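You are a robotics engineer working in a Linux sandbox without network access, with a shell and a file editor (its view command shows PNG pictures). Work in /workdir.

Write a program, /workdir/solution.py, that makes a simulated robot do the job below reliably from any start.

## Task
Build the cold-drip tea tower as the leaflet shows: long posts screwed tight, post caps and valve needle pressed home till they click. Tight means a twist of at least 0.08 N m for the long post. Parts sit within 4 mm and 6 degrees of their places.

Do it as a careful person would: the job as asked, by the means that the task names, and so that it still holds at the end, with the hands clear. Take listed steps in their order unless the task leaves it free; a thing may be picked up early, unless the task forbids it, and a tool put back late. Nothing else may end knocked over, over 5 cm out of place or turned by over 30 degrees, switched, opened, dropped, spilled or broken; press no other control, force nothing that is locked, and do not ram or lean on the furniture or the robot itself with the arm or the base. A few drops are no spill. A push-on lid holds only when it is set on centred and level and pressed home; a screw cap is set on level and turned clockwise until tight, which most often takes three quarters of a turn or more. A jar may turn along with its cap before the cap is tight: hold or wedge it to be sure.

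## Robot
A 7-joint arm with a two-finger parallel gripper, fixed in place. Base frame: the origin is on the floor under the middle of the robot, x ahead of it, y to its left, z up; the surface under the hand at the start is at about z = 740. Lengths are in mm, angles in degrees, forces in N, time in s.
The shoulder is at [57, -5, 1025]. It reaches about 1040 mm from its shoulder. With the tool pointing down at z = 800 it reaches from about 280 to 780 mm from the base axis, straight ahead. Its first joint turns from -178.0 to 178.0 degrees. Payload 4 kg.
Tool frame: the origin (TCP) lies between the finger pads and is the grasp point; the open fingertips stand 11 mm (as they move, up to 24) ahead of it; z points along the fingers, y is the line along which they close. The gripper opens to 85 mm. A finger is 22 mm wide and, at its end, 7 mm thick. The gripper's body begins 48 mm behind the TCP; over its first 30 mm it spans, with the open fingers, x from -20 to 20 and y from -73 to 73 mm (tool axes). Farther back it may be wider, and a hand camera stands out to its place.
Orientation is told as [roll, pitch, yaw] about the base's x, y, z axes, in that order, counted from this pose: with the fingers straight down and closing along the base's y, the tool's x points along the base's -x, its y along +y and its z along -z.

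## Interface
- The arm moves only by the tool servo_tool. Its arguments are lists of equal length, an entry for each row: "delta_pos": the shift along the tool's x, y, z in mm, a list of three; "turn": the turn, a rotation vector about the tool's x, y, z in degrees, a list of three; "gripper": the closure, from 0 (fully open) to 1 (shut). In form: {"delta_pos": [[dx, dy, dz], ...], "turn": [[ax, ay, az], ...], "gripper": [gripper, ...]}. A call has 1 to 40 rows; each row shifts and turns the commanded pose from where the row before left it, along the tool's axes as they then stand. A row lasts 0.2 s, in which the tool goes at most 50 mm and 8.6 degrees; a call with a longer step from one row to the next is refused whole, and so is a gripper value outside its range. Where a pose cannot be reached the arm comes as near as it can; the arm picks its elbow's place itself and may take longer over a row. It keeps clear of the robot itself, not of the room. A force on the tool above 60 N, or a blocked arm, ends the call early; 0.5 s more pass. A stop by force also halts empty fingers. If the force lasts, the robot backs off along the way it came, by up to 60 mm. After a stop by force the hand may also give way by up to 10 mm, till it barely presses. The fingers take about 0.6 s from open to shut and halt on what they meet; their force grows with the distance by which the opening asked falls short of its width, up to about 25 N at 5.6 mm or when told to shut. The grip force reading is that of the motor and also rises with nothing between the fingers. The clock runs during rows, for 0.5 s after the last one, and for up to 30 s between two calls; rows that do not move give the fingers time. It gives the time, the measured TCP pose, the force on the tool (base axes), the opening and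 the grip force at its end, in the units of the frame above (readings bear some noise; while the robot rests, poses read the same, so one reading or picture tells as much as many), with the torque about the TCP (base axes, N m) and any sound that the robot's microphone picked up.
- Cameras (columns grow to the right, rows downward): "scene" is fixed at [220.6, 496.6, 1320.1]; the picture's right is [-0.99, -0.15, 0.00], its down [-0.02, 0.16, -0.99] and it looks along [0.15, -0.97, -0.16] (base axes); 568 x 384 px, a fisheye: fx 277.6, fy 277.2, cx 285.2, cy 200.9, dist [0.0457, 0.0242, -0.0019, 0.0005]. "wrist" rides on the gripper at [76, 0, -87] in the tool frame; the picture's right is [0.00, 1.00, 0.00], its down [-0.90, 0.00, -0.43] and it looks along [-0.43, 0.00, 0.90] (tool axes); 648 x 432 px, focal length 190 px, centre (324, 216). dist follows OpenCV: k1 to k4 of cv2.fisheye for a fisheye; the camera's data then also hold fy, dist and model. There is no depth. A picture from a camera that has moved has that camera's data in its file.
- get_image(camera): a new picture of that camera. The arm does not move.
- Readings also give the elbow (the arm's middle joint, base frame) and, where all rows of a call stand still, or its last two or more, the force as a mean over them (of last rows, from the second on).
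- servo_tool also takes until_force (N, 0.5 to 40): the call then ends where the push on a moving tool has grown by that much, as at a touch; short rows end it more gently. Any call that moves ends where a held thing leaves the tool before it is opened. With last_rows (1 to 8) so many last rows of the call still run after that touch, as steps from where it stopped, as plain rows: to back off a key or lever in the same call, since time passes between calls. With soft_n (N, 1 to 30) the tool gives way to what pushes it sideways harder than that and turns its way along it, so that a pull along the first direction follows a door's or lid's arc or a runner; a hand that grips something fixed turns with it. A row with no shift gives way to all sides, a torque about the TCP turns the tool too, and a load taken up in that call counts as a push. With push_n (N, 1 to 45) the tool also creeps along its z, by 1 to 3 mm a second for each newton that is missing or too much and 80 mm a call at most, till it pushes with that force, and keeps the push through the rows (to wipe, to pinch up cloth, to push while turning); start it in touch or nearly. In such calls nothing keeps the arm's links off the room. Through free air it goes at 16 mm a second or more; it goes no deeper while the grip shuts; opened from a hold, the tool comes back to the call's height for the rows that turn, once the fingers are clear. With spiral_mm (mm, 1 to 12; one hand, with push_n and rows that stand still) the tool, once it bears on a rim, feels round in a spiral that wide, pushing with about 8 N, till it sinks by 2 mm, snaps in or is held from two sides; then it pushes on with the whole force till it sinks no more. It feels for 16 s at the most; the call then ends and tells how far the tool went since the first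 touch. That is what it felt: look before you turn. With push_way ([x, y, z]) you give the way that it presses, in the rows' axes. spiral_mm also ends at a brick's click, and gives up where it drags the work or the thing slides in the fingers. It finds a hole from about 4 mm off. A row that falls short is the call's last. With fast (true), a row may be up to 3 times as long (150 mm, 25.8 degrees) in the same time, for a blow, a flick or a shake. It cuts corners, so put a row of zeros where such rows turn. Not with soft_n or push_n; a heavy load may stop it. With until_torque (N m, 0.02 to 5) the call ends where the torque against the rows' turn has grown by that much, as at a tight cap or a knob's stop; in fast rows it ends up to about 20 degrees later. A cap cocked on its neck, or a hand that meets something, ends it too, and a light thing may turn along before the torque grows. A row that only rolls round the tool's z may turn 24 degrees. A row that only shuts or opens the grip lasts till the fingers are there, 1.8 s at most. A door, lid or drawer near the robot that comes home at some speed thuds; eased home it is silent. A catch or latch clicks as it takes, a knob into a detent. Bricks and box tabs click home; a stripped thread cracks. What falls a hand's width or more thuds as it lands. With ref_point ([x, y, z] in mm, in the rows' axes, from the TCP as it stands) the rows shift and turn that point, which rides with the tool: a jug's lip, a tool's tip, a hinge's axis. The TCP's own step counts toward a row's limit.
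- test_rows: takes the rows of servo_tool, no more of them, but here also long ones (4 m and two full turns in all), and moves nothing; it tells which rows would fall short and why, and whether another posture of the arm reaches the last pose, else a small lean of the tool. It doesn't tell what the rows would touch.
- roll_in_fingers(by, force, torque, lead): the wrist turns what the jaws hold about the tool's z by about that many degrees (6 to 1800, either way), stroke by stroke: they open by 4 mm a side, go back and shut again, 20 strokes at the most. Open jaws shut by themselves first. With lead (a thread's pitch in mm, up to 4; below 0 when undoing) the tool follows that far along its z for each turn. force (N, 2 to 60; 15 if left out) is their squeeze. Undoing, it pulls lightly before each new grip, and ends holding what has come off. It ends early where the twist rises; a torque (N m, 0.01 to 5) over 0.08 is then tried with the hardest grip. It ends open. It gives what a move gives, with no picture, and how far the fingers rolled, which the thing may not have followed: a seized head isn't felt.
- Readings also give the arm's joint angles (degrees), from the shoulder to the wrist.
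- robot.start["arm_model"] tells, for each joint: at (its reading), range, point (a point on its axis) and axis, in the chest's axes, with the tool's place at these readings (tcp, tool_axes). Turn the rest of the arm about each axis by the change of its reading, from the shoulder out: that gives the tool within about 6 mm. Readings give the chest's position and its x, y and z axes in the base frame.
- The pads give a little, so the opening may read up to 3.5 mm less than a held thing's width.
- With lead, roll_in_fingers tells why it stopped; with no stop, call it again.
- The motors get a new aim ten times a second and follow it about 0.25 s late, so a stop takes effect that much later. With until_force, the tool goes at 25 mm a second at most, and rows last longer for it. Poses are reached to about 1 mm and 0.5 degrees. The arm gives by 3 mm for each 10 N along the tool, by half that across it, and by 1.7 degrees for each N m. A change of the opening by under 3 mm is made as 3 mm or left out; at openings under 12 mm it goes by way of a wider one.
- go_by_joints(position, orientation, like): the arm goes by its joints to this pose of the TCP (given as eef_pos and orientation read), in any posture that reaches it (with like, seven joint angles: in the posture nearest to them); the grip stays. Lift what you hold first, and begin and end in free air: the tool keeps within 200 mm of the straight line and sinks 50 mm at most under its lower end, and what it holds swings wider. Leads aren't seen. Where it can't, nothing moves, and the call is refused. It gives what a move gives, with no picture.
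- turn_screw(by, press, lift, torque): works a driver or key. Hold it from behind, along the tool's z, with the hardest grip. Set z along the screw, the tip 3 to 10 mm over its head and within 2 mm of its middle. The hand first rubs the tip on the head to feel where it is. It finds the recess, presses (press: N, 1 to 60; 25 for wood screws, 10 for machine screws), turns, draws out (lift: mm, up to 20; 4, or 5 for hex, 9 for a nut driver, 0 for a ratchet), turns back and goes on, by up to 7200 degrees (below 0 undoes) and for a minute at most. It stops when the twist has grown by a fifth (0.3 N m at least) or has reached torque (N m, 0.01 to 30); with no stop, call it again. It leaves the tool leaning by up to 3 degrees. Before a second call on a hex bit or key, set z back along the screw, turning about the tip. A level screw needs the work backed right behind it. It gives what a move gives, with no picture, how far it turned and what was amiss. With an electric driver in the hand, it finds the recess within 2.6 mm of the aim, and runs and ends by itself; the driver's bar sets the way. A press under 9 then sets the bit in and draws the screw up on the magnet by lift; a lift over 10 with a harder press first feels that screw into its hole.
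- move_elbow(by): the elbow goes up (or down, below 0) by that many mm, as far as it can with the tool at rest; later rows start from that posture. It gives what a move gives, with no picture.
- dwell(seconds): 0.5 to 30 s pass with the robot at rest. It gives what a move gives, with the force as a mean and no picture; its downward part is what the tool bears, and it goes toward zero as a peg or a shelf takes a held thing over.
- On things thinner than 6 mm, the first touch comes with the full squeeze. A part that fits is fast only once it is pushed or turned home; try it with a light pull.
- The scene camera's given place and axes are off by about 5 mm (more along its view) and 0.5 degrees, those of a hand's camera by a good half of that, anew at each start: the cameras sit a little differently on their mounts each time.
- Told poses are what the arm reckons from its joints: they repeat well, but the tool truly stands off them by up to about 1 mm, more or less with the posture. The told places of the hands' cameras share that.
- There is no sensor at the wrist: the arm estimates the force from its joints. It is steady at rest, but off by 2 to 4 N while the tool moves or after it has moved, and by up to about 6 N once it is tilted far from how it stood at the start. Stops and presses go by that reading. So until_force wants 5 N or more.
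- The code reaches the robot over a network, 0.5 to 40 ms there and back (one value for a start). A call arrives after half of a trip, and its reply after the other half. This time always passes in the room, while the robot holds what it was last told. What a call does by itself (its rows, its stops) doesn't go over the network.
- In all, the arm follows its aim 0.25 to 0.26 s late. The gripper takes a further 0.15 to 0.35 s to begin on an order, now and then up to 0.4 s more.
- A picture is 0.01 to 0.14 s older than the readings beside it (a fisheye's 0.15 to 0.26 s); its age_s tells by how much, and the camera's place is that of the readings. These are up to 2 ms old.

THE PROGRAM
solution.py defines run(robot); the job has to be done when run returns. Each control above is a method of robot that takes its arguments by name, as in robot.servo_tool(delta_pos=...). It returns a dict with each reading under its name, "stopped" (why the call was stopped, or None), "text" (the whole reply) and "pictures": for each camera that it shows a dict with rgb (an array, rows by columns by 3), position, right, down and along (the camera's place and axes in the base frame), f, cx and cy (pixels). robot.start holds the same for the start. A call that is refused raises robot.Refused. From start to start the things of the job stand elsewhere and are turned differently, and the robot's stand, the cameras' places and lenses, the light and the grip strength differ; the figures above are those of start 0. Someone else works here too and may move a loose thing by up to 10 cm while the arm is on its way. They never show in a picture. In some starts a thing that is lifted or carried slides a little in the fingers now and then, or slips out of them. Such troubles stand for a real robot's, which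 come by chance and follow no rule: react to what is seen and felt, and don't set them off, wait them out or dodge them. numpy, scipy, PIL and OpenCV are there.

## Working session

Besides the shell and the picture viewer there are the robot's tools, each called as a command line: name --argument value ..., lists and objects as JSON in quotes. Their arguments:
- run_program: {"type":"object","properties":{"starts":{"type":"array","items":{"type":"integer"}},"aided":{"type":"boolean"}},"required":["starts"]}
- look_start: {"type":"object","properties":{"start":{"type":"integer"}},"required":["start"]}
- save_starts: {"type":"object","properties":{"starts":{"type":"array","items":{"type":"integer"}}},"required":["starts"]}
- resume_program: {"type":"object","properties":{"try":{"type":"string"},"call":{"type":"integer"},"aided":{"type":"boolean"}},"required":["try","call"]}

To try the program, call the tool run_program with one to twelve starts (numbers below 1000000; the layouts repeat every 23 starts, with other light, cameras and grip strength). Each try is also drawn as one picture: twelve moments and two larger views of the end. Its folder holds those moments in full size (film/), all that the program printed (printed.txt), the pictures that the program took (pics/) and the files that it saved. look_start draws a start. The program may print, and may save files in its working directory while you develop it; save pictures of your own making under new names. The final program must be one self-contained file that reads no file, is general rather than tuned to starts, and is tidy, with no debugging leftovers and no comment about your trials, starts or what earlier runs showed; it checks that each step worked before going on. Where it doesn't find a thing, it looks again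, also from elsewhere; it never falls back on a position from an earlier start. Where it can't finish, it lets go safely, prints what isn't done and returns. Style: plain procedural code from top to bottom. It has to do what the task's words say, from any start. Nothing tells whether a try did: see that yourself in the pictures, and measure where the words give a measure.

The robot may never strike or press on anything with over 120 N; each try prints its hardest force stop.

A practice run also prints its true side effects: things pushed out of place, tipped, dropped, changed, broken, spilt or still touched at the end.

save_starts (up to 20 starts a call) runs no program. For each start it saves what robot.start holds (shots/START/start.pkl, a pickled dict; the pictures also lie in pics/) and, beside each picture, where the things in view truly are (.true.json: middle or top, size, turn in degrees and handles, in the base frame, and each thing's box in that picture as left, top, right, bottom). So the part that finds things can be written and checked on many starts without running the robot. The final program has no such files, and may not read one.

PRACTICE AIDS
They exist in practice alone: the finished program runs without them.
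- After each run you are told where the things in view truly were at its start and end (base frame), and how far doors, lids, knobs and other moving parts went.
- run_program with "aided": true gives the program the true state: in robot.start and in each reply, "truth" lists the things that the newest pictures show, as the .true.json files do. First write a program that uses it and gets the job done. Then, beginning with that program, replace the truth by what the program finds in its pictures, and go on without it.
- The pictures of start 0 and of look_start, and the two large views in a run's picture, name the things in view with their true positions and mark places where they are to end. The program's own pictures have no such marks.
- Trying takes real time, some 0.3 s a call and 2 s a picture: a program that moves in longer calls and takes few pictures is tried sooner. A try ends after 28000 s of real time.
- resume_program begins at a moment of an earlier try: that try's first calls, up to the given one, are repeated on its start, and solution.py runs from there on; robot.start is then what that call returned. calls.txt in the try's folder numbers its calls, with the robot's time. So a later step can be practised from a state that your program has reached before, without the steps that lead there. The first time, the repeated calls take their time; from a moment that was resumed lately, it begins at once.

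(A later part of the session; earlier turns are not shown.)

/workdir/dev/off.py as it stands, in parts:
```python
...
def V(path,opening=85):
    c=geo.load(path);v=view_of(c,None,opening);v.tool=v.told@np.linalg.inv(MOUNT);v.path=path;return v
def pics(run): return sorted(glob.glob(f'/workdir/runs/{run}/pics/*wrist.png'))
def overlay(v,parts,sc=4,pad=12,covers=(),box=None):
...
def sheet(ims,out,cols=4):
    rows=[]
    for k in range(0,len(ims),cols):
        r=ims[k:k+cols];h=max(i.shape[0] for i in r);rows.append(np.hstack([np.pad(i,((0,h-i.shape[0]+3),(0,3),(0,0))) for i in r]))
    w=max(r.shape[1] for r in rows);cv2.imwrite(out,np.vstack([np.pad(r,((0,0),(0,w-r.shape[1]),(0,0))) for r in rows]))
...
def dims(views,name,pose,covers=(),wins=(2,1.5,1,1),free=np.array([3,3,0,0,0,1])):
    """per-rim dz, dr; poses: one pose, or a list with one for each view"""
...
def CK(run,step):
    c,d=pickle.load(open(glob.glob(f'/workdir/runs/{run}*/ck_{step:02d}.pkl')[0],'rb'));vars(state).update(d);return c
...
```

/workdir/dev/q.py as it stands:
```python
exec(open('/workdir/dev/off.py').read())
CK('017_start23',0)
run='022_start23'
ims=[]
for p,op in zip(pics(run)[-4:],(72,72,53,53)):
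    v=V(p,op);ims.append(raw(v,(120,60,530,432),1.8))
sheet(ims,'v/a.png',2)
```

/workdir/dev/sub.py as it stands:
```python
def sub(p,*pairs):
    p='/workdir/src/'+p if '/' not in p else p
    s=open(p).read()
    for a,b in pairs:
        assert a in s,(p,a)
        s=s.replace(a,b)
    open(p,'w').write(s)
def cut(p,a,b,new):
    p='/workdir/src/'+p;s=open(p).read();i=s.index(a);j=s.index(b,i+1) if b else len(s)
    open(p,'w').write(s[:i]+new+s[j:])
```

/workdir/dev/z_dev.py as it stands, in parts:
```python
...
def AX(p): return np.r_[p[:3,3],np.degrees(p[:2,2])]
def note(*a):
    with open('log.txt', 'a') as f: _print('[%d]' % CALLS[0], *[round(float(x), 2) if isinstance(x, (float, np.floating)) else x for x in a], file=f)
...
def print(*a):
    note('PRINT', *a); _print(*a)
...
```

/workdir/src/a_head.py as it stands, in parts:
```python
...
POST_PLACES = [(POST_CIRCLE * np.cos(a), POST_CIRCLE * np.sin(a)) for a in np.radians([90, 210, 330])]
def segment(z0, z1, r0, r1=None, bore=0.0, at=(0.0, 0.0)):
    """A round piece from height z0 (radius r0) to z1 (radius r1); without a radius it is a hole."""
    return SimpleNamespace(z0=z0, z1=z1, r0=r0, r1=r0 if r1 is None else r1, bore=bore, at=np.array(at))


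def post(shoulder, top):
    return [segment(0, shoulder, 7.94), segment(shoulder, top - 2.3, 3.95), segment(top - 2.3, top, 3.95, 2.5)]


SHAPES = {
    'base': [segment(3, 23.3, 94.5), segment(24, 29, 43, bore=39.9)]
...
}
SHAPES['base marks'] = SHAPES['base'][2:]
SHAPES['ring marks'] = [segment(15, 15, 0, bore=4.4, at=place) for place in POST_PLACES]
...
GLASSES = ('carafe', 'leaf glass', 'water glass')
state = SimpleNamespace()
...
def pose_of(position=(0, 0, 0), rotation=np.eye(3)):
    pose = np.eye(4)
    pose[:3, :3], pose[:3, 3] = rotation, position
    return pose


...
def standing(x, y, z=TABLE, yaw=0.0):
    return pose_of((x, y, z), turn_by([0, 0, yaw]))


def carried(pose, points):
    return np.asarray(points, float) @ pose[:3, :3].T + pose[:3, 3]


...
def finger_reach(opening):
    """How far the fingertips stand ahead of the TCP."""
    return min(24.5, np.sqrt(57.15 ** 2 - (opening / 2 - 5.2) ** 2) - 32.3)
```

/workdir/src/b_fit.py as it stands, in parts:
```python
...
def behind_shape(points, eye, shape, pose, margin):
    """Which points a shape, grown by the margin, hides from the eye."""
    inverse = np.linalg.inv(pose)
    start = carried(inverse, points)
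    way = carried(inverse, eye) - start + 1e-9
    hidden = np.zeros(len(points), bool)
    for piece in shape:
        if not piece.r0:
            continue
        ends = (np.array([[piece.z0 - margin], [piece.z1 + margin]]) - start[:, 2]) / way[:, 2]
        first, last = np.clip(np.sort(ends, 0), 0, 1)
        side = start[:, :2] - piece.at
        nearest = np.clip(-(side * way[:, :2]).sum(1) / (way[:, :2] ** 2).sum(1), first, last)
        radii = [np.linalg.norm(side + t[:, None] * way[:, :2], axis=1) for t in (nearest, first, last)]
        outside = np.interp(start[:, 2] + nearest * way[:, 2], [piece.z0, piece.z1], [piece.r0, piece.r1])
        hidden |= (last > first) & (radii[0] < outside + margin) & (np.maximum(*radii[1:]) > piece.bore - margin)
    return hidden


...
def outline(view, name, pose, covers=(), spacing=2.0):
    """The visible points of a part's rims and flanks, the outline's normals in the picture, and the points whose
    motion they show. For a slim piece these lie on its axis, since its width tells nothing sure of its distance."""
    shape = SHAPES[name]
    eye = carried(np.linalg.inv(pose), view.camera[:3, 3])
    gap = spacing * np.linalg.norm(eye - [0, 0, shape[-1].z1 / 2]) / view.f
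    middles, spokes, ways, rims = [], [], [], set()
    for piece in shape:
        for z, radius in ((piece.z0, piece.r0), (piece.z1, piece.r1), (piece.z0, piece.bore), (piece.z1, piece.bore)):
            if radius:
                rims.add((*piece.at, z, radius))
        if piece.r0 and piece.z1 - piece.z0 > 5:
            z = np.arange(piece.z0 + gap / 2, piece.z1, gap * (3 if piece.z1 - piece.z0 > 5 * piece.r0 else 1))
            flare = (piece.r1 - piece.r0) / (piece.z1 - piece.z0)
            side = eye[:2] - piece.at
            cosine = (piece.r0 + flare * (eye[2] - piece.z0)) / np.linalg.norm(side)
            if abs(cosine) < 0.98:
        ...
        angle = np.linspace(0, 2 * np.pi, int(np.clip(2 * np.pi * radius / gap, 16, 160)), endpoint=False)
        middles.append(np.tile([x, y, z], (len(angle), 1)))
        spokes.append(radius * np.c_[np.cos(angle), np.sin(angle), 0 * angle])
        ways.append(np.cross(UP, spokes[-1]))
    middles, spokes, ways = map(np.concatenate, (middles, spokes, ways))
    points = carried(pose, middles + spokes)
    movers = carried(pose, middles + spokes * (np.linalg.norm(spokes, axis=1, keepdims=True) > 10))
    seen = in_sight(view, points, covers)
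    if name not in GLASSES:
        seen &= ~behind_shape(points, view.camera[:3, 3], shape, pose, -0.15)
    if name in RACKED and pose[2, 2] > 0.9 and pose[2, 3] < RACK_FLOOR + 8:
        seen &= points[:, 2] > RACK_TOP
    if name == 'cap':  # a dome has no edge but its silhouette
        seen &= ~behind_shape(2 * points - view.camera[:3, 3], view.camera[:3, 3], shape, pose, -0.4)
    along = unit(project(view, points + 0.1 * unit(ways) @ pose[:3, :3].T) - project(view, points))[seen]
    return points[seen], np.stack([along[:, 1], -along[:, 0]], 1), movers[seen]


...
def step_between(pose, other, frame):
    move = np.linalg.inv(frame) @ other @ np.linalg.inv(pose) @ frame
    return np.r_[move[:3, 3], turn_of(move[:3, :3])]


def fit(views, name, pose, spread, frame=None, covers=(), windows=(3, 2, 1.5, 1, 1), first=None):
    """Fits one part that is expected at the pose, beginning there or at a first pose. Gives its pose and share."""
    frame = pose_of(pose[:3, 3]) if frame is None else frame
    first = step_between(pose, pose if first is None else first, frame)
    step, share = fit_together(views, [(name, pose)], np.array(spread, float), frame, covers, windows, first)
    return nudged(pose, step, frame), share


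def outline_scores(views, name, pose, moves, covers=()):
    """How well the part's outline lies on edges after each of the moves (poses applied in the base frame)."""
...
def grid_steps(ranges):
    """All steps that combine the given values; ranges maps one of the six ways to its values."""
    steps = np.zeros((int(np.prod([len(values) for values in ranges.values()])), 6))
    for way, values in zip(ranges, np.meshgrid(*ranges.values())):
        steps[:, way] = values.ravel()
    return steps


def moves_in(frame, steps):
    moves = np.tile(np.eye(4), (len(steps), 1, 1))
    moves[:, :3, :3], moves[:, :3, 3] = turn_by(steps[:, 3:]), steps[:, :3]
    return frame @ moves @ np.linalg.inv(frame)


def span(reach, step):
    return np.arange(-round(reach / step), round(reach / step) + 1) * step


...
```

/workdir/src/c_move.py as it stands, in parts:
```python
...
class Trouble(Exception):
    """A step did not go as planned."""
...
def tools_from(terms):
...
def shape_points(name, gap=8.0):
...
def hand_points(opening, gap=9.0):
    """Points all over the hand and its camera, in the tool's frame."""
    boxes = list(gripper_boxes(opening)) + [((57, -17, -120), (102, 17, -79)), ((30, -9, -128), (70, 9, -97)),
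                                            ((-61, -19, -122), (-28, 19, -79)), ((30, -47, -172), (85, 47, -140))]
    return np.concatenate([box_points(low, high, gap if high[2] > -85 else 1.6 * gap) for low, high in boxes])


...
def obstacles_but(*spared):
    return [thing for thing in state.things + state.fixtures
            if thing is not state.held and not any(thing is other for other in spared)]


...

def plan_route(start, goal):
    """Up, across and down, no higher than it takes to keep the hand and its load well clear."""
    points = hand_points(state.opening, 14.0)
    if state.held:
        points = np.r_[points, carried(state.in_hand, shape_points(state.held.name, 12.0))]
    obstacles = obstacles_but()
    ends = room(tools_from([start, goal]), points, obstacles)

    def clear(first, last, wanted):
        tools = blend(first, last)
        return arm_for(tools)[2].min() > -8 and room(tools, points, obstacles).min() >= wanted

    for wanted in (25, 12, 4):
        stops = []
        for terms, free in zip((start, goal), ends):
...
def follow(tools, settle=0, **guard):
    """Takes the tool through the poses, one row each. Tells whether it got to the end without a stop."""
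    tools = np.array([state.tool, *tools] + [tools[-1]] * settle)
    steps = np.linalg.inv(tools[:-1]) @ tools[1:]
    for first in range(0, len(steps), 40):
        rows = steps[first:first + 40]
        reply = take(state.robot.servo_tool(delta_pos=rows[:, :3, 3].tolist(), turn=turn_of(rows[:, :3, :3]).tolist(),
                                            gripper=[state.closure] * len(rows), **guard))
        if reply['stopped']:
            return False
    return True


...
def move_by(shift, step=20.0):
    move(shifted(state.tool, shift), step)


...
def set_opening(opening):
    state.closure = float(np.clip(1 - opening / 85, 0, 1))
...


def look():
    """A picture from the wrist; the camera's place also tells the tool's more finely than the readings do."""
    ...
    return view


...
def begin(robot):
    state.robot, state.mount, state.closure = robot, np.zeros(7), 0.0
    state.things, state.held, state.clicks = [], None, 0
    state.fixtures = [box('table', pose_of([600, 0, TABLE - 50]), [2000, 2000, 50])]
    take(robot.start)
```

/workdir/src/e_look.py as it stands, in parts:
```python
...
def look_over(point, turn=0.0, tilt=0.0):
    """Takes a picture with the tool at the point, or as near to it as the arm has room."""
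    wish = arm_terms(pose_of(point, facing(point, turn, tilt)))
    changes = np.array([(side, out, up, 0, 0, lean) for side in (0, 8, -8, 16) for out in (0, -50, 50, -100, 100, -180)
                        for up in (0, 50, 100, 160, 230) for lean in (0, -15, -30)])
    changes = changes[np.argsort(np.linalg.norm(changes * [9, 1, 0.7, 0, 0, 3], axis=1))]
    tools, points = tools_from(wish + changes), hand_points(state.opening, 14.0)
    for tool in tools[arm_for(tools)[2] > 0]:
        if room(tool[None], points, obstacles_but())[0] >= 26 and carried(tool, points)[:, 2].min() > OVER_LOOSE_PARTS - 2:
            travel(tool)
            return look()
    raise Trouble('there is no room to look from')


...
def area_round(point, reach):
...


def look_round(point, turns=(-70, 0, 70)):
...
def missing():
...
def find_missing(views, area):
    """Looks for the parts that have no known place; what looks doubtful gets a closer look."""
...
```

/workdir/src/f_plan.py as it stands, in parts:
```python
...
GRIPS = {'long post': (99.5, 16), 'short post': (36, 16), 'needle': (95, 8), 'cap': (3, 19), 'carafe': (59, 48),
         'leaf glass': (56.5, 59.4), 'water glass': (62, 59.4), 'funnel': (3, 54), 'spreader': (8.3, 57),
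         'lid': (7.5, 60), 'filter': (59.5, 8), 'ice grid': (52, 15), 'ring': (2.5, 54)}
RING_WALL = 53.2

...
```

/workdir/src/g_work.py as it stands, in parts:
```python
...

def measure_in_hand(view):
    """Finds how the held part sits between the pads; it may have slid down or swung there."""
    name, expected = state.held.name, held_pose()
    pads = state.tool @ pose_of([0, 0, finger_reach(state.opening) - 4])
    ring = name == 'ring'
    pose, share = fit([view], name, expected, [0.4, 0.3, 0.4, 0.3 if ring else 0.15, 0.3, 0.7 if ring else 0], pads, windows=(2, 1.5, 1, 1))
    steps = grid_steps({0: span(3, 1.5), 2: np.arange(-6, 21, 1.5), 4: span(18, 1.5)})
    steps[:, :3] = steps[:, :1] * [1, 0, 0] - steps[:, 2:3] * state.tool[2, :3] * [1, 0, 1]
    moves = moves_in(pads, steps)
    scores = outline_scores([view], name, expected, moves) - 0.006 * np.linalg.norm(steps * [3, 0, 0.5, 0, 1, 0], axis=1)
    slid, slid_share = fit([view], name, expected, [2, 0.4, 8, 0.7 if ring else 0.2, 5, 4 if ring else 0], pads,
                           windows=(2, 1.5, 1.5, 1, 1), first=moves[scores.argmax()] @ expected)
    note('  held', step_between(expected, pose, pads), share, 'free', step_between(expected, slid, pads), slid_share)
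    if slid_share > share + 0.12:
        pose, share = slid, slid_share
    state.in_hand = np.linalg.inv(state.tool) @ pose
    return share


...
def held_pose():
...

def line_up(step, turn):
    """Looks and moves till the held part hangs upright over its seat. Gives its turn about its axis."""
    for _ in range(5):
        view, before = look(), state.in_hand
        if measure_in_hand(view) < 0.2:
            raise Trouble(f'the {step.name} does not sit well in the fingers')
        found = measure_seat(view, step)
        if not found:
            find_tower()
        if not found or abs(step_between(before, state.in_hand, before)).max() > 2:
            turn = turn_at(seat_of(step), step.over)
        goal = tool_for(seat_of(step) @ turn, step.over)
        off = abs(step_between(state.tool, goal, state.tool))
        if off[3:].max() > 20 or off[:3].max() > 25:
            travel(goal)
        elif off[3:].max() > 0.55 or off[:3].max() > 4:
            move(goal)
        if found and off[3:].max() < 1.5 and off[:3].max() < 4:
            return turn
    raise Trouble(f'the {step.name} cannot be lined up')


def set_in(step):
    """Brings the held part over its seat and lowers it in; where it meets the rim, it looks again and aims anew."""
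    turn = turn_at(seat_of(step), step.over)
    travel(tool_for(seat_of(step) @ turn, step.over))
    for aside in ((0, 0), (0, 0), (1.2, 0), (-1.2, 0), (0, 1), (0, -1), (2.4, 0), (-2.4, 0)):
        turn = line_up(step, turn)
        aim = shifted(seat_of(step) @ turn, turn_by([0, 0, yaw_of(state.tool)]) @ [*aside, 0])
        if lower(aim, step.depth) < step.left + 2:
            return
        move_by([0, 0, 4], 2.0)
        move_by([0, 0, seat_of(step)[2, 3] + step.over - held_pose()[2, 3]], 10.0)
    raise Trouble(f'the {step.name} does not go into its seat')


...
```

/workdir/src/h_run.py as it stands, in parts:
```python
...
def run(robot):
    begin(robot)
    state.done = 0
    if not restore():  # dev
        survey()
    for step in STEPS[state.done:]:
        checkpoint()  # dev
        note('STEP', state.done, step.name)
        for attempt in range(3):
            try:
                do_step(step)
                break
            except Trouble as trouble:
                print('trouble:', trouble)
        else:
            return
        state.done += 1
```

```bash
cd /workdir && python - <<'E'
exec(open('dev/sub.py').read())
cut('a_head.py',"SHAPES = {","SHAPES['base marks']",'''def plug(spigot, radius, bore):
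    return [segment(0, 7, spigot), segment(7, 16, radius), segment(16, 17, radius, radius - 1, bore)]


SHAPES = {
    'base': [segment(3, 23.3, 94.5), segment(24, 29, 43, bore=39.9), segment(24, 24, 0, bore=39.9)]
            + [segment(24, 34.7, 2.7, at=place) for place in POST_PLACES],
    'ring': [segment(0, 15, 80, bore=26), segment(0, 0, 0, bore=26)]
            + [segment(0, 15, 0, bore=4.4, at=place) for place in POST_PLACES],
    'long post': post(134, 162),
    'short post': post(66, 91),
    'needle': [segment(0, 4, 2.3, 3.95), segment(4, 116, 3.95), segment(116, 118, 3.95, 2.9)],
    'carafe': [segment(0, 31, 38), segment(31, 56, 38, 24), segment(56, 78, 24, bore=20.4)],
    'leaf glass': [segment(0, 9.5, 6.8), segment(9.5, 54, 24.8), segment(54, 72, 29.7, bore=21.5)],
    'water glass': [segment(0, 9.5, 6.8), segment(9.5, 40, 24.8), segment(40, 94, 29.7, bore=26)],
    'funnel': [segment(0, 7, 19.4, bore=4.6), segment(7, 16.8, 26.8, bore=24.5)],
    'spreader': plug(20.5, 28.5, 8.8),
    'lid': plug(24.8, 30, 8.35),
    'filter': [segment(0, 4, 18.5, 20.7), segment(4, 72, 3.9), segment(72, 74, 3.9, 2.5)],
    'ice grid': [segment(0, 4, 23, 25.1), segment(4, 64.7, 7.4), segment(64.7, 66, 7.4, 6.5, bore=4.4)],
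    'cap': [segment(0, 12, 9.5), segment(12, 15.5, 9.5, 8.6), segment(15.5, 18.5, 8.6, 6.4), segment(18.5, 20.5, 6.4, 3)],
}
''')
sub('a_head.py',("SHAPES['base'][2:]","SHAPES['base'][3:]"))
sub('b_fit.py',("        for z, radius in ((piece.z0, piece.r0), (piece.z1, piece.r1), (piece.z0, piece.bore), (piece.z1, piece.bore)):",
"        for z, radius in ((piece.z0, piece.r0 or piece.bore), (piece.z1, piece.r1), (piece.z1, piece.bore)):"))
sub('f_plan.py',("RING_WALL = 53.2","RING_WALL = 50.7"))
s=open('dev/q.py').read()
open('dev/q.py','w').write('''exec(open('/workdir/dev/off.py').read())
CK('017_start23',0)
run='022_start23'
ims=[]
allv=[V(p) for p in pics(run)]
for name,op,xy in (('ice grid',33,(532,-191)),('lid',78,(431,-258.8)),('spreader',75,(465.8,-360)),('funnel',72,(670.5,52.4)),('filter',26,(442.8,-524.5))):
    vs=[v for v in allv if np.linalg.norm(v.tool[:2,3]-xy)<6][:2]
    for v in vs:v.opening=op
    p=standing(*xy)
    p,_=fit(vs,name,p,[3,3,0,0,0,0])
    dims(vs,name,p,free=np.array([3,3,0,0,0,0]))
    for v in vs:
        q,sh=fit([v],name,p,[3,3,0,0,0,0]);print('   single',v.tool[2,3],(q-p)[:3,3],sh)
        ims.append(overlay(v,[(name,p)],sc=380))
sheet(ims,'v/a.png',5)
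''')
E
python dev/q.py
```

```text
ice grid [ 532.5  -191.11  740.      0.     -0.      0.  ]
   ('limb', 4, 7.4) n 92 good 0.67 z 4.00 r 7.42 sd [1.28 0.07]
   ('rim', 0, 23) n 119 good 0.74 z 2.77 r 24.79 sd [0.69 0.16]
   ('rim', 4, 7.4) n 55 good 0.55 z 3.87 r 7.31 sd [0.66 0.2 ]
   ('rim', 4, 25.1) n 269 good 0.80 z 4.01 r 25.05 sd [0.17 0.05]
   ('rim', 64.7, 7.4) n 95 good 0.38 z 65.22 r 7.08 sd [0.3  0.14]
   ('rim', 66, 4.4) n 60 good 0.71 z 66.11 r 4.41 sd [0.15 0.08]
   ('rim', 66, 6.5) n 90 good 0.68 z 66.20 r 6.48 sd [0.13 0.07]
   single 878.3985756718936 [0.28 0.24 0.  ] 0.7752808988764045
   single 816.1881644425047 [-0.12 -0.07  0.  ] 0.7983444603256463
lid [ 430.9  -258.55  740.     -0.     -0.     -0.  ]
   ('limb', 7, 30) n 44 good 0.41 z 7.00 r 30.13 sd [1.28 0.13]
   ('rim', 7, 30) n 129 good 0.33 z 7.38 r 30.10 sd [0.78 0.13]
   ('rim', 16, 30) n 319 good 0.52 z 15.91 r 29.99 sd [0.11 0.07]
   ('rim', 17, 8.35) n 122 good 0.81 z 17.04 r 8.38 sd [0.11 0.06]
   ('rim', 17, 29) n 313 good 0.47 z 16.15 r 29.79 sd [0.12 0.08]
   single 877.7696264916963 [-0.04  0.64  0.  ] 0.7321044480018228
   single 767.1484242578707 [ 0.04 -0.05 -0.  ] 0.6538765971942954
spreader [ 465.63 -360.02  740.     -0.     -0.      0.  ]
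   ('limb', 7, 28.5) n 42 good 0.34 z 7.00 r 28.62 sd [1.28 0.13]
   ('rim', 7, 28.5) n 129 good 0.34 z 7.44 r 28.63 sd [0.47 0.11]
   ('rim', 16, 28.5) n 311 good 0.54 z 16.03 r 28.45 sd [0.09 0.05]
   ('rim', 17, 8.8) n 128 good 0.88 z 17.02 r 8.82 sd [0.1  0.05]
   ('rim', 17, 27.5) n 306 good 0.50 z 16.89 r 27.66 sd [0.09 0.06]
   single 877.5647124431157 [-0.35  0.29  0.  ] 0.8
   single 767.071395284957 [ 0.05 -0.03  0.  ] 0.7876984455815105
funnel [670.75  52.4  740.    -0.     0.    -0.  ]
   ('limb', 0, 19.4) n 34 good 0.08 z 0.00 r 19.74 sd [1.28 0.27]
   ('limb', 7, 26.8) n 46 good 0.69 z 7.00 r 26.78 sd [1.28 0.08]
   ('rim', 0, 19.4) n 66 good 0.25 z -0.44 r 20.04 sd [1.01 0.23]
   ('rim', 7, 4.6) n 68 good 0.92 z 7.60 r 4.79 sd [0.14 0.07]
   ('rim', 7, 19.4) n 243 good 0.13 z 6.50 r 20.03 sd [0.18 0.1 ]
   ('rim', 7, 26.8) n 125 good 0.52 z 7.13 r 26.80 sd [0.31 0.11]
   ('rim', 16.8, 24.5) n 289 good 0.31 z 17.33 r 25.80 sd [0.15 0.07]
   ('rim', 16.8, 26.8) n 301 good 0.56 z 16.67 r 26.90 sd [0.07 0.04]
   single 879.3202514768664 [-0.11  0.15 -0.  ] 0.5171951110593558
   single 762.3530101799229 [ 0.02 -0.02  0.  ] 0.5170446795119633
filter [ 443.26 -524.79  740.      0.     -0.      0.  ]
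   ('limb', 4, 3.9) n 102 good 0.77 z 4.00 r 3.91 sd [1.28 0.07]
   ('rim', 0, 18.5) n 110 good 0.77 z 2.66 r 20.40 sd [0.72 0.18]
   ('rim', 4, 3.9) n 31 good 0.88 z 4.10 r 3.84 sd [0.68 0.2 ]
   ('rim', 4, 20.7) n 263 good 0.87 z 3.99 r 20.72 sd [0.17 0.05]
   ('rim', 72, 3.9) n 51 good 0.32 z 71.62 r 4.07 sd [0.34 0.14]
   ('rim', 74, 2.5) n 35 good 0.86 z 74.34 r 2.49 sd [0.2 0.1]
   single 877.9100639262859 [0.15 0.11 0.  ] 0.7835744246273619
   single 823.7892494026879 [-0.06 -0.03  0.  ] 0.7957792913736437
```

```bash
cd /workdir && python - <<'E'
exec(open('dev/sub.py').read())
sub('a_head.py',("[segment(0, 7, 19.4, bore=4.6), segment(7, 16.8, 26.8, bore=24.5)]","[segment(0, 7, 19.4), segment(7, 7.5, 26.8, bore=4.8), segment(7.5, 16.7, 26.8, bore=26.8)]"))
cut('b_fit.py',"        radii = [np.linalg.norm(side","    return hidden","""        along = np.stack([nearest, first, last])
        radii = np.linalg.norm(side + along[..., None] * way[:, :2], axis=2)
        outside = np.interp(start[:, 2] + along * way[:, 2], [piece.z0, piece.z1], [piece.r0, piece.r1])
        hidden |= (last > first) & (radii < outside + margin).any(0) & (radii.max(0) > piece.bore - margin)
""")
sub('b_fit.py',("""    if name == 'cap':  # a dome has no edge but its silhouette
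        seen &= ~behind_shape(2 * points - view.camera[:3, 3], view.camera[:3, 3], shape, pose, -0.4)
""","""    if name in ('cap', 'lid', 'spreader'):  # rounded rims show only in the silhouette
        on_bore = np.isclose(np.linalg.norm(spokes, axis=1), shape[-1].bore)
        seen &= on_bore | ~behind_shape(2 * points - view.camera[:3, 3], view.camera[:3, 3], shape, pose, -0.3)
"""))
E
python dev/q.py
```

```text
ice grid [ 532.46 -191.09  740.      0.     -0.      0.  ]
   ('limb', 4, 7.4) n 92 good 0.67 z 4.00 r 7.42 sd [1.28 0.07]
   ('rim', 4, 7.4) n 55 good 0.55 z 3.81 r 7.32 sd [0.66 0.2 ]
   ('rim', 4, 25.1) n 269 good 0.80 z 3.92 r 25.07 sd [0.17 0.05]
   ('rim', 64.7, 7.4) n 95 good 0.38 z 65.33 r 6.99 sd [0.29 0.14]
   ('rim', 66, 4.4) n 60 good 0.71 z 66.05 r 4.41 sd [0.15 0.08]
   ('rim', 66, 6.5) n 90 good 0.67 z 66.14 r 6.49 sd [0.13 0.07]
   single 878.3985756718936 [0.28 0.23 0.  ] 0.9072847682119205
   single 816.1881644425047 [-0.1  -0.08 -0.  ] 0.9177585363015583
lid [ 430.96 -258.58  740.     -0.     -0.      0.  ]
   ('limb', 7, 30) n 44 good 0.41 z 7.00 r 30.12 sd [1.28 0.14]
   ('rim', 7, 30) n 129 good 0.32 z 7.42 r 30.06 sd [0.79 0.13]
   ('rim', 16, 30) n 215 good 0.70 z 15.90 r 30.03 sd [0.13 0.08]
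   ('rim', 17, 8.35) n 122 good 0.81 z 17.12 r 8.37 sd [0.11 0.06]
   ('rim', 17, 29) n 65 good 0.95 z 16.58 r 29.38 sd [0.37 0.35]
   single 877.7696264916963 [0.   0.37 0.  ] 0.9046429352960879
   single 767.1484242578707 [ 0.   -0.03 -0.  ] 0.8265713428551993
spreader [ 465.68 -360.01  740.     -0.     -0.      0.  ]
   ('limb', 7, 28.5) n 42 good 0.38 z 7.00 r 28.63 sd [1.28 0.13]
   ('rim', 7, 28.5) n 129 good 0.35 z 7.52 r 28.64 sd [0.46 0.11]
   ('rim', 16, 28.5) n 207 good 0.70 z 15.85 r 28.60 sd [0.14 0.09]
   ('rim', 17, 8.8) n 128 good 0.86 z 17.06 r 8.81 sd [0.1  0.05]
   ('rim', 17, 27.5) n 64 good 0.93 z 16.57 r 27.89 sd [0.38 0.35]
   single 877.5647124431157 [-0.16  0.26  0.  ] 0.8125
   single 767.071395284957 [ 0.02 -0.03  0.  ] 0.8867221918025
funnel [670.83  52.38 740.    -0.     0.     0.  ]
   ('limb', 7.5, 26.8) n 44 good 0.70 z 7.50 r 26.74 sd [1.28 0.08]
   ('rim', 7, 26.8) n 210 good 0.42 z 7.69 r 26.94 sd [0.22 0.07]
   ('rim', 7.5, 4.8) n 71 good 0.93 z 7.72 r 4.79 sd [0.14 0.07]
   ('rim', 7.5, 26.8) n 301 good 0.36 z 7.51 r 26.88 sd [0.16 0.06]
   ('rim', 16.7, 26.8) n 301 good 0.56 z 16.75 r 26.87 sd [0.07 0.04]
   single 879.3202514768664 [ 0.1   0.13 -0.  ] 0.600896860986547
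   single 762.3530101799229 [-0.01 -0.01  0.  ] 0.7265613111024884
filter [ 443.22 -524.76  740.      0.     -0.      0.  ]
   ('limb', 4, 3.9) n 102 good 0.77 z 4.00 r 3.91 sd [1.28 0.07]
   ('rim', 4, 3.9) n 31 good 0.88 z 4.04 r 3.85 sd [0.68 0.2 ]
   ('rim', 4, 20.7) n 262 good 0.86 z 3.90 r 20.73 sd [0.17 0.05]
   ('rim', 72, 3.9) n 51 good 0.32 z 71.59 r 4.06 sd [0.34 0.14]
   ('rim', 74, 2.5) n 35 good 0.85 z 74.28 r 2.49 sd [0.2 0.1]
   single 877.9100639262859 [0.15 0.11 0.  ] 0.9387503729084904
   single 823.7892494026879 [-0.07 -0.03  0.  ] 0.9451561408440764
```

```bash
cd /workdir && python - <<'E'
exec(open('dev/sub.py').read())
sub('a_head.py',("[segment(0, 7, 19.4), segment(7, 7.5, 26.8, bore=4.8), segment(7.5, 16.7, 26.8, bore=26.8)]","[segment(0, 7.2, 19.4), segment(7.2, 16.7, 26.85), segment(7.7, 7.7, 0, bore=4.8)]"),
 ("[segment(0, 7, spigot), segment(7, 16, radius), segment(16, 17, radius, radius - 1, bore)]","[segment(0, 7.2, spigot), segment(7.2, 15.9, radius), segment(15.9, 17, radius, radius - 1, bore)]"),
 ("plug(20.5, 28.5, 8.8)","plug(20.5, 28.6, 8.8)"),("plug(24.8, 30, 8.35)","plug(24.8, 30.05, 8.35)"))
sub('b_fit.py',("""    if name not in GLASSES:
        seen &= ~behind_shape(points, view.camera[:3, 3], shape, pose, -0.15)
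""","""    on_bore = np.isclose(np.linalg.norm(spokes, axis=1), shape[-1].bore)
    if name not in GLASSES:
        seen &= ~behind_shape(points, view.camera[:3, 3], shape, pose, -0.15) | on_bore & (name == 'funnel' and eye[2] > 40)
"""),("""        on_bore = np.isclose(np.linalg.norm(spokes, axis=1), shape[-1].bore)
        seen &= on_bore""","        seen &= on_bore"))
E
python dev/q.py | grep -A8 funnel; cat dev/s3.py
```

```text
funnel [670.79  52.4  740.    -0.     0.    -0.  ]
   ('limb', 7.2, 26.85) n 44 good 0.69 z 7.20 r 26.77 sd [1.28 0.08]
   ('rim', 7.2, 26.85) n 125 good 0.52 z 7.19 r 26.79 sd [0.31 0.11]
   ('rim', 7.7, 4.8) n 69 good 0.93 z 7.67 r 4.80 sd [0.14 0.07]
   ('rim', 16.7, 26.85) n 299 good 0.57 z 16.71 r 26.89 sd [0.07 0.04]
   single 879.3202514768664 [ 0.14  0.25 -0.  ] 0.7295081967213115
   single 762.3530101799229 [-0.01 -0.03  0.  ] 0.9216589861751152
filter [ 443.22 -524.76  740.      0.     -0.      0.  ]
   ('limb', 4, 3.9) n 102 good 0.77 z 4.00 r 3.91 sd [1.28 0.07]
exec(open('/workdir/dev/off.py').read())
import time
def boxpts(b): return carried(b.pose,np.array([[1,1,0],[1,-1,0],[-1,-1,0],[-1,1,0]])*b.half_size)
def detect(run,verbose=False):
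    t0=time.time();state.mount=np.zeros(7)
    vs=[V(p) for p in pics(run)][:14];state.table_hue=table_hue(vs[0]);state.things=[];state.held=None
    near,far,right=table_edges(vs)
    state.fixtures=[box('table',pose_of([600,0,TABLE-50]),[2000,2000,50]),box('wall',pose_of([600,right-505,1000]),[2000,500,1000]),box('wall',pose_of([far+505,0,1000]),[500,2000,1000])]
    area=(near,far,right,700)
    big=find_parts(vs,{'base':1,'ring':2},area,least=0.15)
    poses,med=calibrate(vs,[(b.name,b.pose) for b in big])
    state.things=big;state.fixtures+=find_leaflets(vs,near,far,right)
    state.things=find_parts(vs,KIT,area)
    state.fixtures+=find_other_things(vs,area)
    T=truth_of(run);msg=[]
    for t in T:
        d=[(np.linalg.norm(middle_of(p.name,p.pose)[:2]-t.c[:2]),p) for p in state.things if p.name==t.name]
        d,p=min(d,key=lambda a:a[0]) if d else (999,None)
        if d>2.5: msg.append(f'MISS {t.name} {t.c} {d:.0f}')
    for n,c in KIT.items():
        k=sum(p.name==n for p in state.things)
        if k<c: msg.append(f'only {k} {n}')
    print(run,'%.0fs'%(time.time()-t0),np.array([near,far,right]),state.mount,'%.2f'%med,msg)
    print('    ',' '.join(f"{n[:7]} {min([p.likeness for p in state.things if p.name==n]+[9]):.2f}/{max([o.likeness for o in state.options if o.name==n and not any(p.name==n and np.linalg.norm(p.pose[:3,3]-o.pose[:3,3])<6 for p in state.things)]+[0]):.2f}" for n in KIT))
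    xs=np.arange(1150,180,-3.);ys=np.arange(800,-750,-3.);G=plane(xs,ys,TABLE+5);st=[]
    for v in vs:
        c=sample(v.image,project(v,G));c[shown(v,G)<.5]=np.nan;st.append(c)
    im=np.ascontiguousarray(np.clip(np.nan_to_num(np.nanmedian(np.array(st),0))[...,::-1]*1.3,0,255).astype(np.uint8))
    px=lambda P:np.round(np.c_[(800-P[:,1])/3,(1150-P[:,0])/3]).astype(np.int32)
    for b in state.fixtures:
        if b.name=='other': cv2.polylines(im,[px(boxpts(b))],True,(255,0,0) if b.half_size[2]<20 else (0,0,255))
        if b.name=='leaflet': cv2.polylines(im,[px(carried(b.pose,np.array([[-1,1,-1],[-1,-1,-1]])*b.half_size))],True,(255,0,255),2)
    for p in state.things:
        for q in px(carried(p.pose,shape_points(p.name,12))): cv2.circle(im,tuple(map(int,q)),0,(0,255,255))
        cv2.putText(im,p.name[:5],tuple(map(int,px(p.pose[None,:3,3])[0]+8)),0,.33,(255,255,255))
    return im,vs
if __name__=='__main__':
    import warnings;warnings.simplefilter('ignore')
    runs=[r for r in SURVEYS if len(sys.argv)<2 or r.split('start')[1] in sys.argv[1:]]
    sheet([detect(r)[0] for r in runs],'v/a.png',3)
```

```bash
cd /workdir && python - <<'E'
exec(open('dev/sub.py').read())
sub('c_move.py',("""        if reply['stopped']:
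            return False
""","""        if state.held and ('left the tool' in (reply['stopped'] or '') or state.opening < GRIPS[state.held.name][1] - 6):
            state.held.pose = held_pose()
            state.lost, state.held = state.held, None
            raise Trouble(f'the {state.lost.name} slipped out of the fingers')
        if reply['stopped']:
            return False
"""),("state.things, state.held, state.clicks = [], None, 0","state.things, state.held, state.lost, state.clicks = [], None, None, 0"))
cut('f_plan.py',"def measure_in_hand(view):",None,'''def measure_in_hand(view, jammed=False):
    """Finds how the held part sits between the pads; it may have slid down or swung there, or been pushed up in a jam."""
    name, expected = state.held.name, held_pose()
    pads = state.tool @ pose_of([0, 0, finger_reach(state.opening) - 4])
    ring = name == 'ring'
    pose, share = fit([view], name, expected, [0.4, 0.3 + ring, 0.4, 0.3 if ring else 0.15, 0.3, 0.7 if ring else 0], pads, windows=(2, 1.5, 1, 1))
    steps = grid_steps({0: span(3, 1.5), 2: np.arange(-7.5 if jammed else 0, 21, 1.5), 4: span(18, 1.5)})
    steps[:, :3] = steps[:, :1] * [1, 0, 0] - steps[:, 2:3] * state.tool[2, :3] * [1, 0, 1]
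    moves = moves_in(pads, steps)
    scores = outline_scores([view], name, expected, moves) - 0.006 * np.linalg.norm(steps * [3, 0, 0.5, 0, 1.5, 0], axis=1)
    slid, slid_share = fit([view], name, expected, [1.5, 0.4 + ring, 8, 0.7 if ring else 0.2, 3, 4 if ring else 0], pads,
                           windows=(2, 1.5, 1.5, 1, 1), first=moves[scores.argmax()] @ expected)
    note('  held', step_between(expected, pose, pads), share, 'free', step_between(expected, slid, pads), slid_share)
    if slid_share > share + 0.08 + 0.012 * np.linalg.norm(step_between(pose, slid, pads) * [1, 1, 0.5, 1, 1.5, 1]):
        pose, share = slid, slid_share
        note('    SLID')
    state.in_hand = np.linalg.inv(state.tool) @ pose
    return share
''')
sub('g_work.py',("def line_up(step, turn):","def line_up(step, turn, jammed):"),("if measure_in_hand(view) < 0.2:","if measure_in_hand(view, jammed) < 0.2:"),
("""    for aside in ((0, 0), (0, 0), (1.2, 0), (-1.2, 0), (0, 1), (0, -1), (2.4, 0), (-2.4, 0)):
        turn = line_up(step, turn)""","""    for attempt, aside in enumerate(((0, 0), (0, 0), (1.2, 0), (-1.2, 0), (0, 1), (0, -1), (2.4, 0), (-2.4, 0))):
        turn = line_up(step, turn, attempt > 0)"""))
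sub('h_run.py',("""        for attempt in range(3):
            try:
""","""        for attempt in range(4):
            try:
                if state.lost:
                    lost, state.lost = state.lost, None
                    note('LOST', lost.name, AX(lost.pose))
                    set_opening(85 if lost.name in GLASSES else 40)
                    move_by([0, 0, 40])
                    look()
                    state.things = [thing for thing in state.things if thing is not lost]
                    find_missing(look_round(lost.pose[:3, 3]), area_round(lost.pose[:3, 3], 240))
                    if missing():
                        print('not found again', missing())
                        return
"""))
sub('d_find.py')
sub('e_look.py',) if 0 else 0
s=open('src/e_look.py').read()
s=s.replace("""    tools, points = tools_from(wish + changes), hand_points(state.opening, 14.0)
""","""    tools, points = tools_from(wish + changes), riding_points()
""");open('src/e_look.py','w').write(s)
sub('c_move.py',("""def plan_route(start, goal):
    \"\"\"Up, across and down, no higher than it takes to keep the hand and its load well clear.\"\"\"
    points = hand_points(state.opening, 14.0)
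    if state.held:
        points = np.r_[points, carried(state.in_hand, shape_points(state.held.name, 12.0))]
    obstacles = obstacles_but()
""","""def riding_points():
    \"\"\"Points all over the hand and its load, in the tool's frame.\"\"\"
    points = hand_points(state.opening, 14.0)
    return np.r_[points, carried(state.in_hand, shape_points(state.held.name, 12.0))] if state.held else points


def plan_route(start, goal):
    \"\"\"Up, across and down, no higher than it takes to keep the hand and its load well clear.\"\"\"
    points, obstacles = riding_points(), obstacles_but()
"""))
E
grep -n "riding_points" src/*.py; python dev/build.py dev
```

```text
Traceback (most recent call last):
  File "<stdin>", line 11, in <module>
  File "<string>", line 9, in cut
ValueError: substring not found
```

run_program --starts '[46,47]' --aided true

```text
start 46: the program ran to its end; ended at 702 s after 241 calls; force stops 0; side effects: dt spreader is still touched; picture: runs/023_start46/film.png
truly, at the start (base frame, mm): tower base middle [523.0, -44.0, 757.0], turned -90.0 degrees; short post middle [465.0, 362.0, 791.0], turned 74.0 degrees; short post middle [513.0, 348.0, 791.0], turned 74.0 degrees; short post middle [561.0, 334.0, 791.0], turned 74.0 degrees; shelf ring middle [401.0, 168.0, 747.0], turned 111.0 degrees; shelf ring middle [627.0, 207.0, 747.0], turned 174.0 degrees; glass carafe middle [765.0, -150.0, 779.0], turned -96.0 degrees; carafe funnel middle [670.0, 52.0, 748.0], turned 20.0 degrees; short leaf glass middle [588.0, -520.0, 776.0], turned -136.0 degrees; tall water glass middle [801.0, -289.0, 787.0], turned 45.0 degrees; stemmed leaf filter middle [442.0, -525.0, 777.0], turned 58.0 degrees; drip spreader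 middle [464.0, -360.0, 748.0], turned 108.0 degrees; ice grid middle [531.0, -191.0, 773.0], turned 80.0 degrees; wooden lid middle [430.0, -258.0, 748.0], turned -175.0 degrees; long post middle [479.0, 408.0, 827.0], turned 74.0 degrees; post cap middle [672.0, -132.0, 750.0], turned 172.0 degrees
truly, at the end (base frame, mm): tower base middle [523.0, -44.0, 757.0], turned -90.0 degrees; short post middle [465.0, 362.0, 791.0], turned 74.0 degrees; short post middle [513.0, 348.0, 791.0], turned 74.0 degrees; short post middle [561.0, 334.0, 791.0], turned 74.0 degrees; shelf ring middle [524.0, -44.0, 906.0], turned 150.0 degrees; shelf ring middle [627.0, 207.0, 747.0], turned 174.0 degrees; glass carafe middle [523.0, -45.0, 803.0], turned -63.0 degrees; carafe funnel middle [523.0, -45.0, 843.0], turned -105.0 degrees; short leaf glass middle [524.0, -45.0, 894.0], turned -96.0 degrees; tall water glass middle [801.0, -289.0, 787.0], turned 45.0 degrees; stemmed leaf filter middle [525.0, -46.0, 910.0], turned 93.0 degrees; drip spreader middle [464.0, -360.0, 859.0], turned 108.0 degrees; ice grid middle [531.0, -191.0, 773.0], turned 80.0 degrees; wooden lid middle [430.0, -258.0, 748.0], turned -175.0 degrees; long post middle [490.0, -101.0, 845.0], turned 19.0 degrees; post cap middle [672.0, -132.0, 750.0], turned 172.0 degrees
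trouble: the carafe slipped out of the fingers
trouble: something was moved
trouble: the hand has no room to set the spreader down
trouble: the hand has no room to set the spreader down
trouble: the hand has no room to set the spreader down
END done 8 cpu 76 time 702.5

start 47: the program ran to its end; ended at 525 s after 147 calls; force stops 0; side effects: dt carafe is still touched; picture: runs/023_start47/film.png
truly, at the start (base frame, mm): tower base middle [564.0, 30.0, 757.0], turned -90.0 degrees; short post middle [464.0, 425.0, 791.0], turned 80.0 degrees; short post middle [514.0, 416.0, 791.0], turned 80.0 degrees; short post middle [563.0, 408.0, 791.0], turned 80.0 degrees; shelf ring middle [457.0, 251.0, 747.0], turned 107.0 degrees; shelf ring middle [683.0, 272.0, 747.0], turned -96.0 degrees; glass carafe middle [754.0, -55.0, 779.0], turned 149.0 degrees; carafe funnel middle [394.0, 88.0, 748.0], turned -172.0 degrees; short leaf glass middle [777.0, -176.0, 776.0], turned -109.0 degrees; tall water glass middle [654.0, -478.0, 770.0], turned 1.0 degrees; stemmed leaf filter middle [492.0, -170.0, 777.0], turned -22.0 degrees; drip spreader middle [453.0, -285.0, 748.0], turned -107.0 degrees; ice grid middle [743.0, -377.0, 773.0], turned -102.0 degrees; wooden lid middle [393.0, -158.0, 748.0], turned 91.0 degrees; long post middle [472.0, 472.0, 827.0], turned 80.0 degrees; post cap middle [605.0, -176.0, 750.0], turned -90.0 degrees
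truly, at the end (base frame, mm): tower base middle [564.0, 30.0, 757.0], turned -90.0 degrees; short post middle [464.0, 425.0, 791.0], turned 80.0 degrees; short post middle [514.0, 416.0, 791.0], turned 80.0 degrees; short post middle [563.0, 408.0, 791.0], turned 80.0 degrees; shelf ring middle [457.0, 251.0, 747.0], turned 107.0 degrees; shelf ring middle [683.0, 272.0, 747.0], turned -96.0 degrees; glass carafe middle [755.0, -54.0, 834.0], turned 149.0 degrees; carafe funnel middle [394.0, 88.0, 748.0], turned -172.0 degrees; short leaf glass middle [777.0, -176.0, 776.0], turned -109.0 degrees; tall water glass middle [385.0, -483.0, 768.0], turned -145.0 degrees; stemmed leaf filter middle [492.0, -170.0, 777.0], turned -22.0 degrees; drip spreader middle [453.0, -285.0, 748.0], turned -107.0 degrees; ice grid middle [743.0, -377.0, 773.0], turned -102.0 degrees; wooden lid middle [393.0, -158.0, 748.0], turned 91.0 degrees; long post middle [630.0, 30.0, 845.0], turned 37.0 degrees; post cap middle [605.0, -176.0, 750.0], turned -90.0 degrees
trouble: the hand has no room to set the carafe down
trouble: the hand has no room to set the carafe down
trouble: the hand has no room to set the carafe down
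END done 3 cpu 51 time 525.0
```

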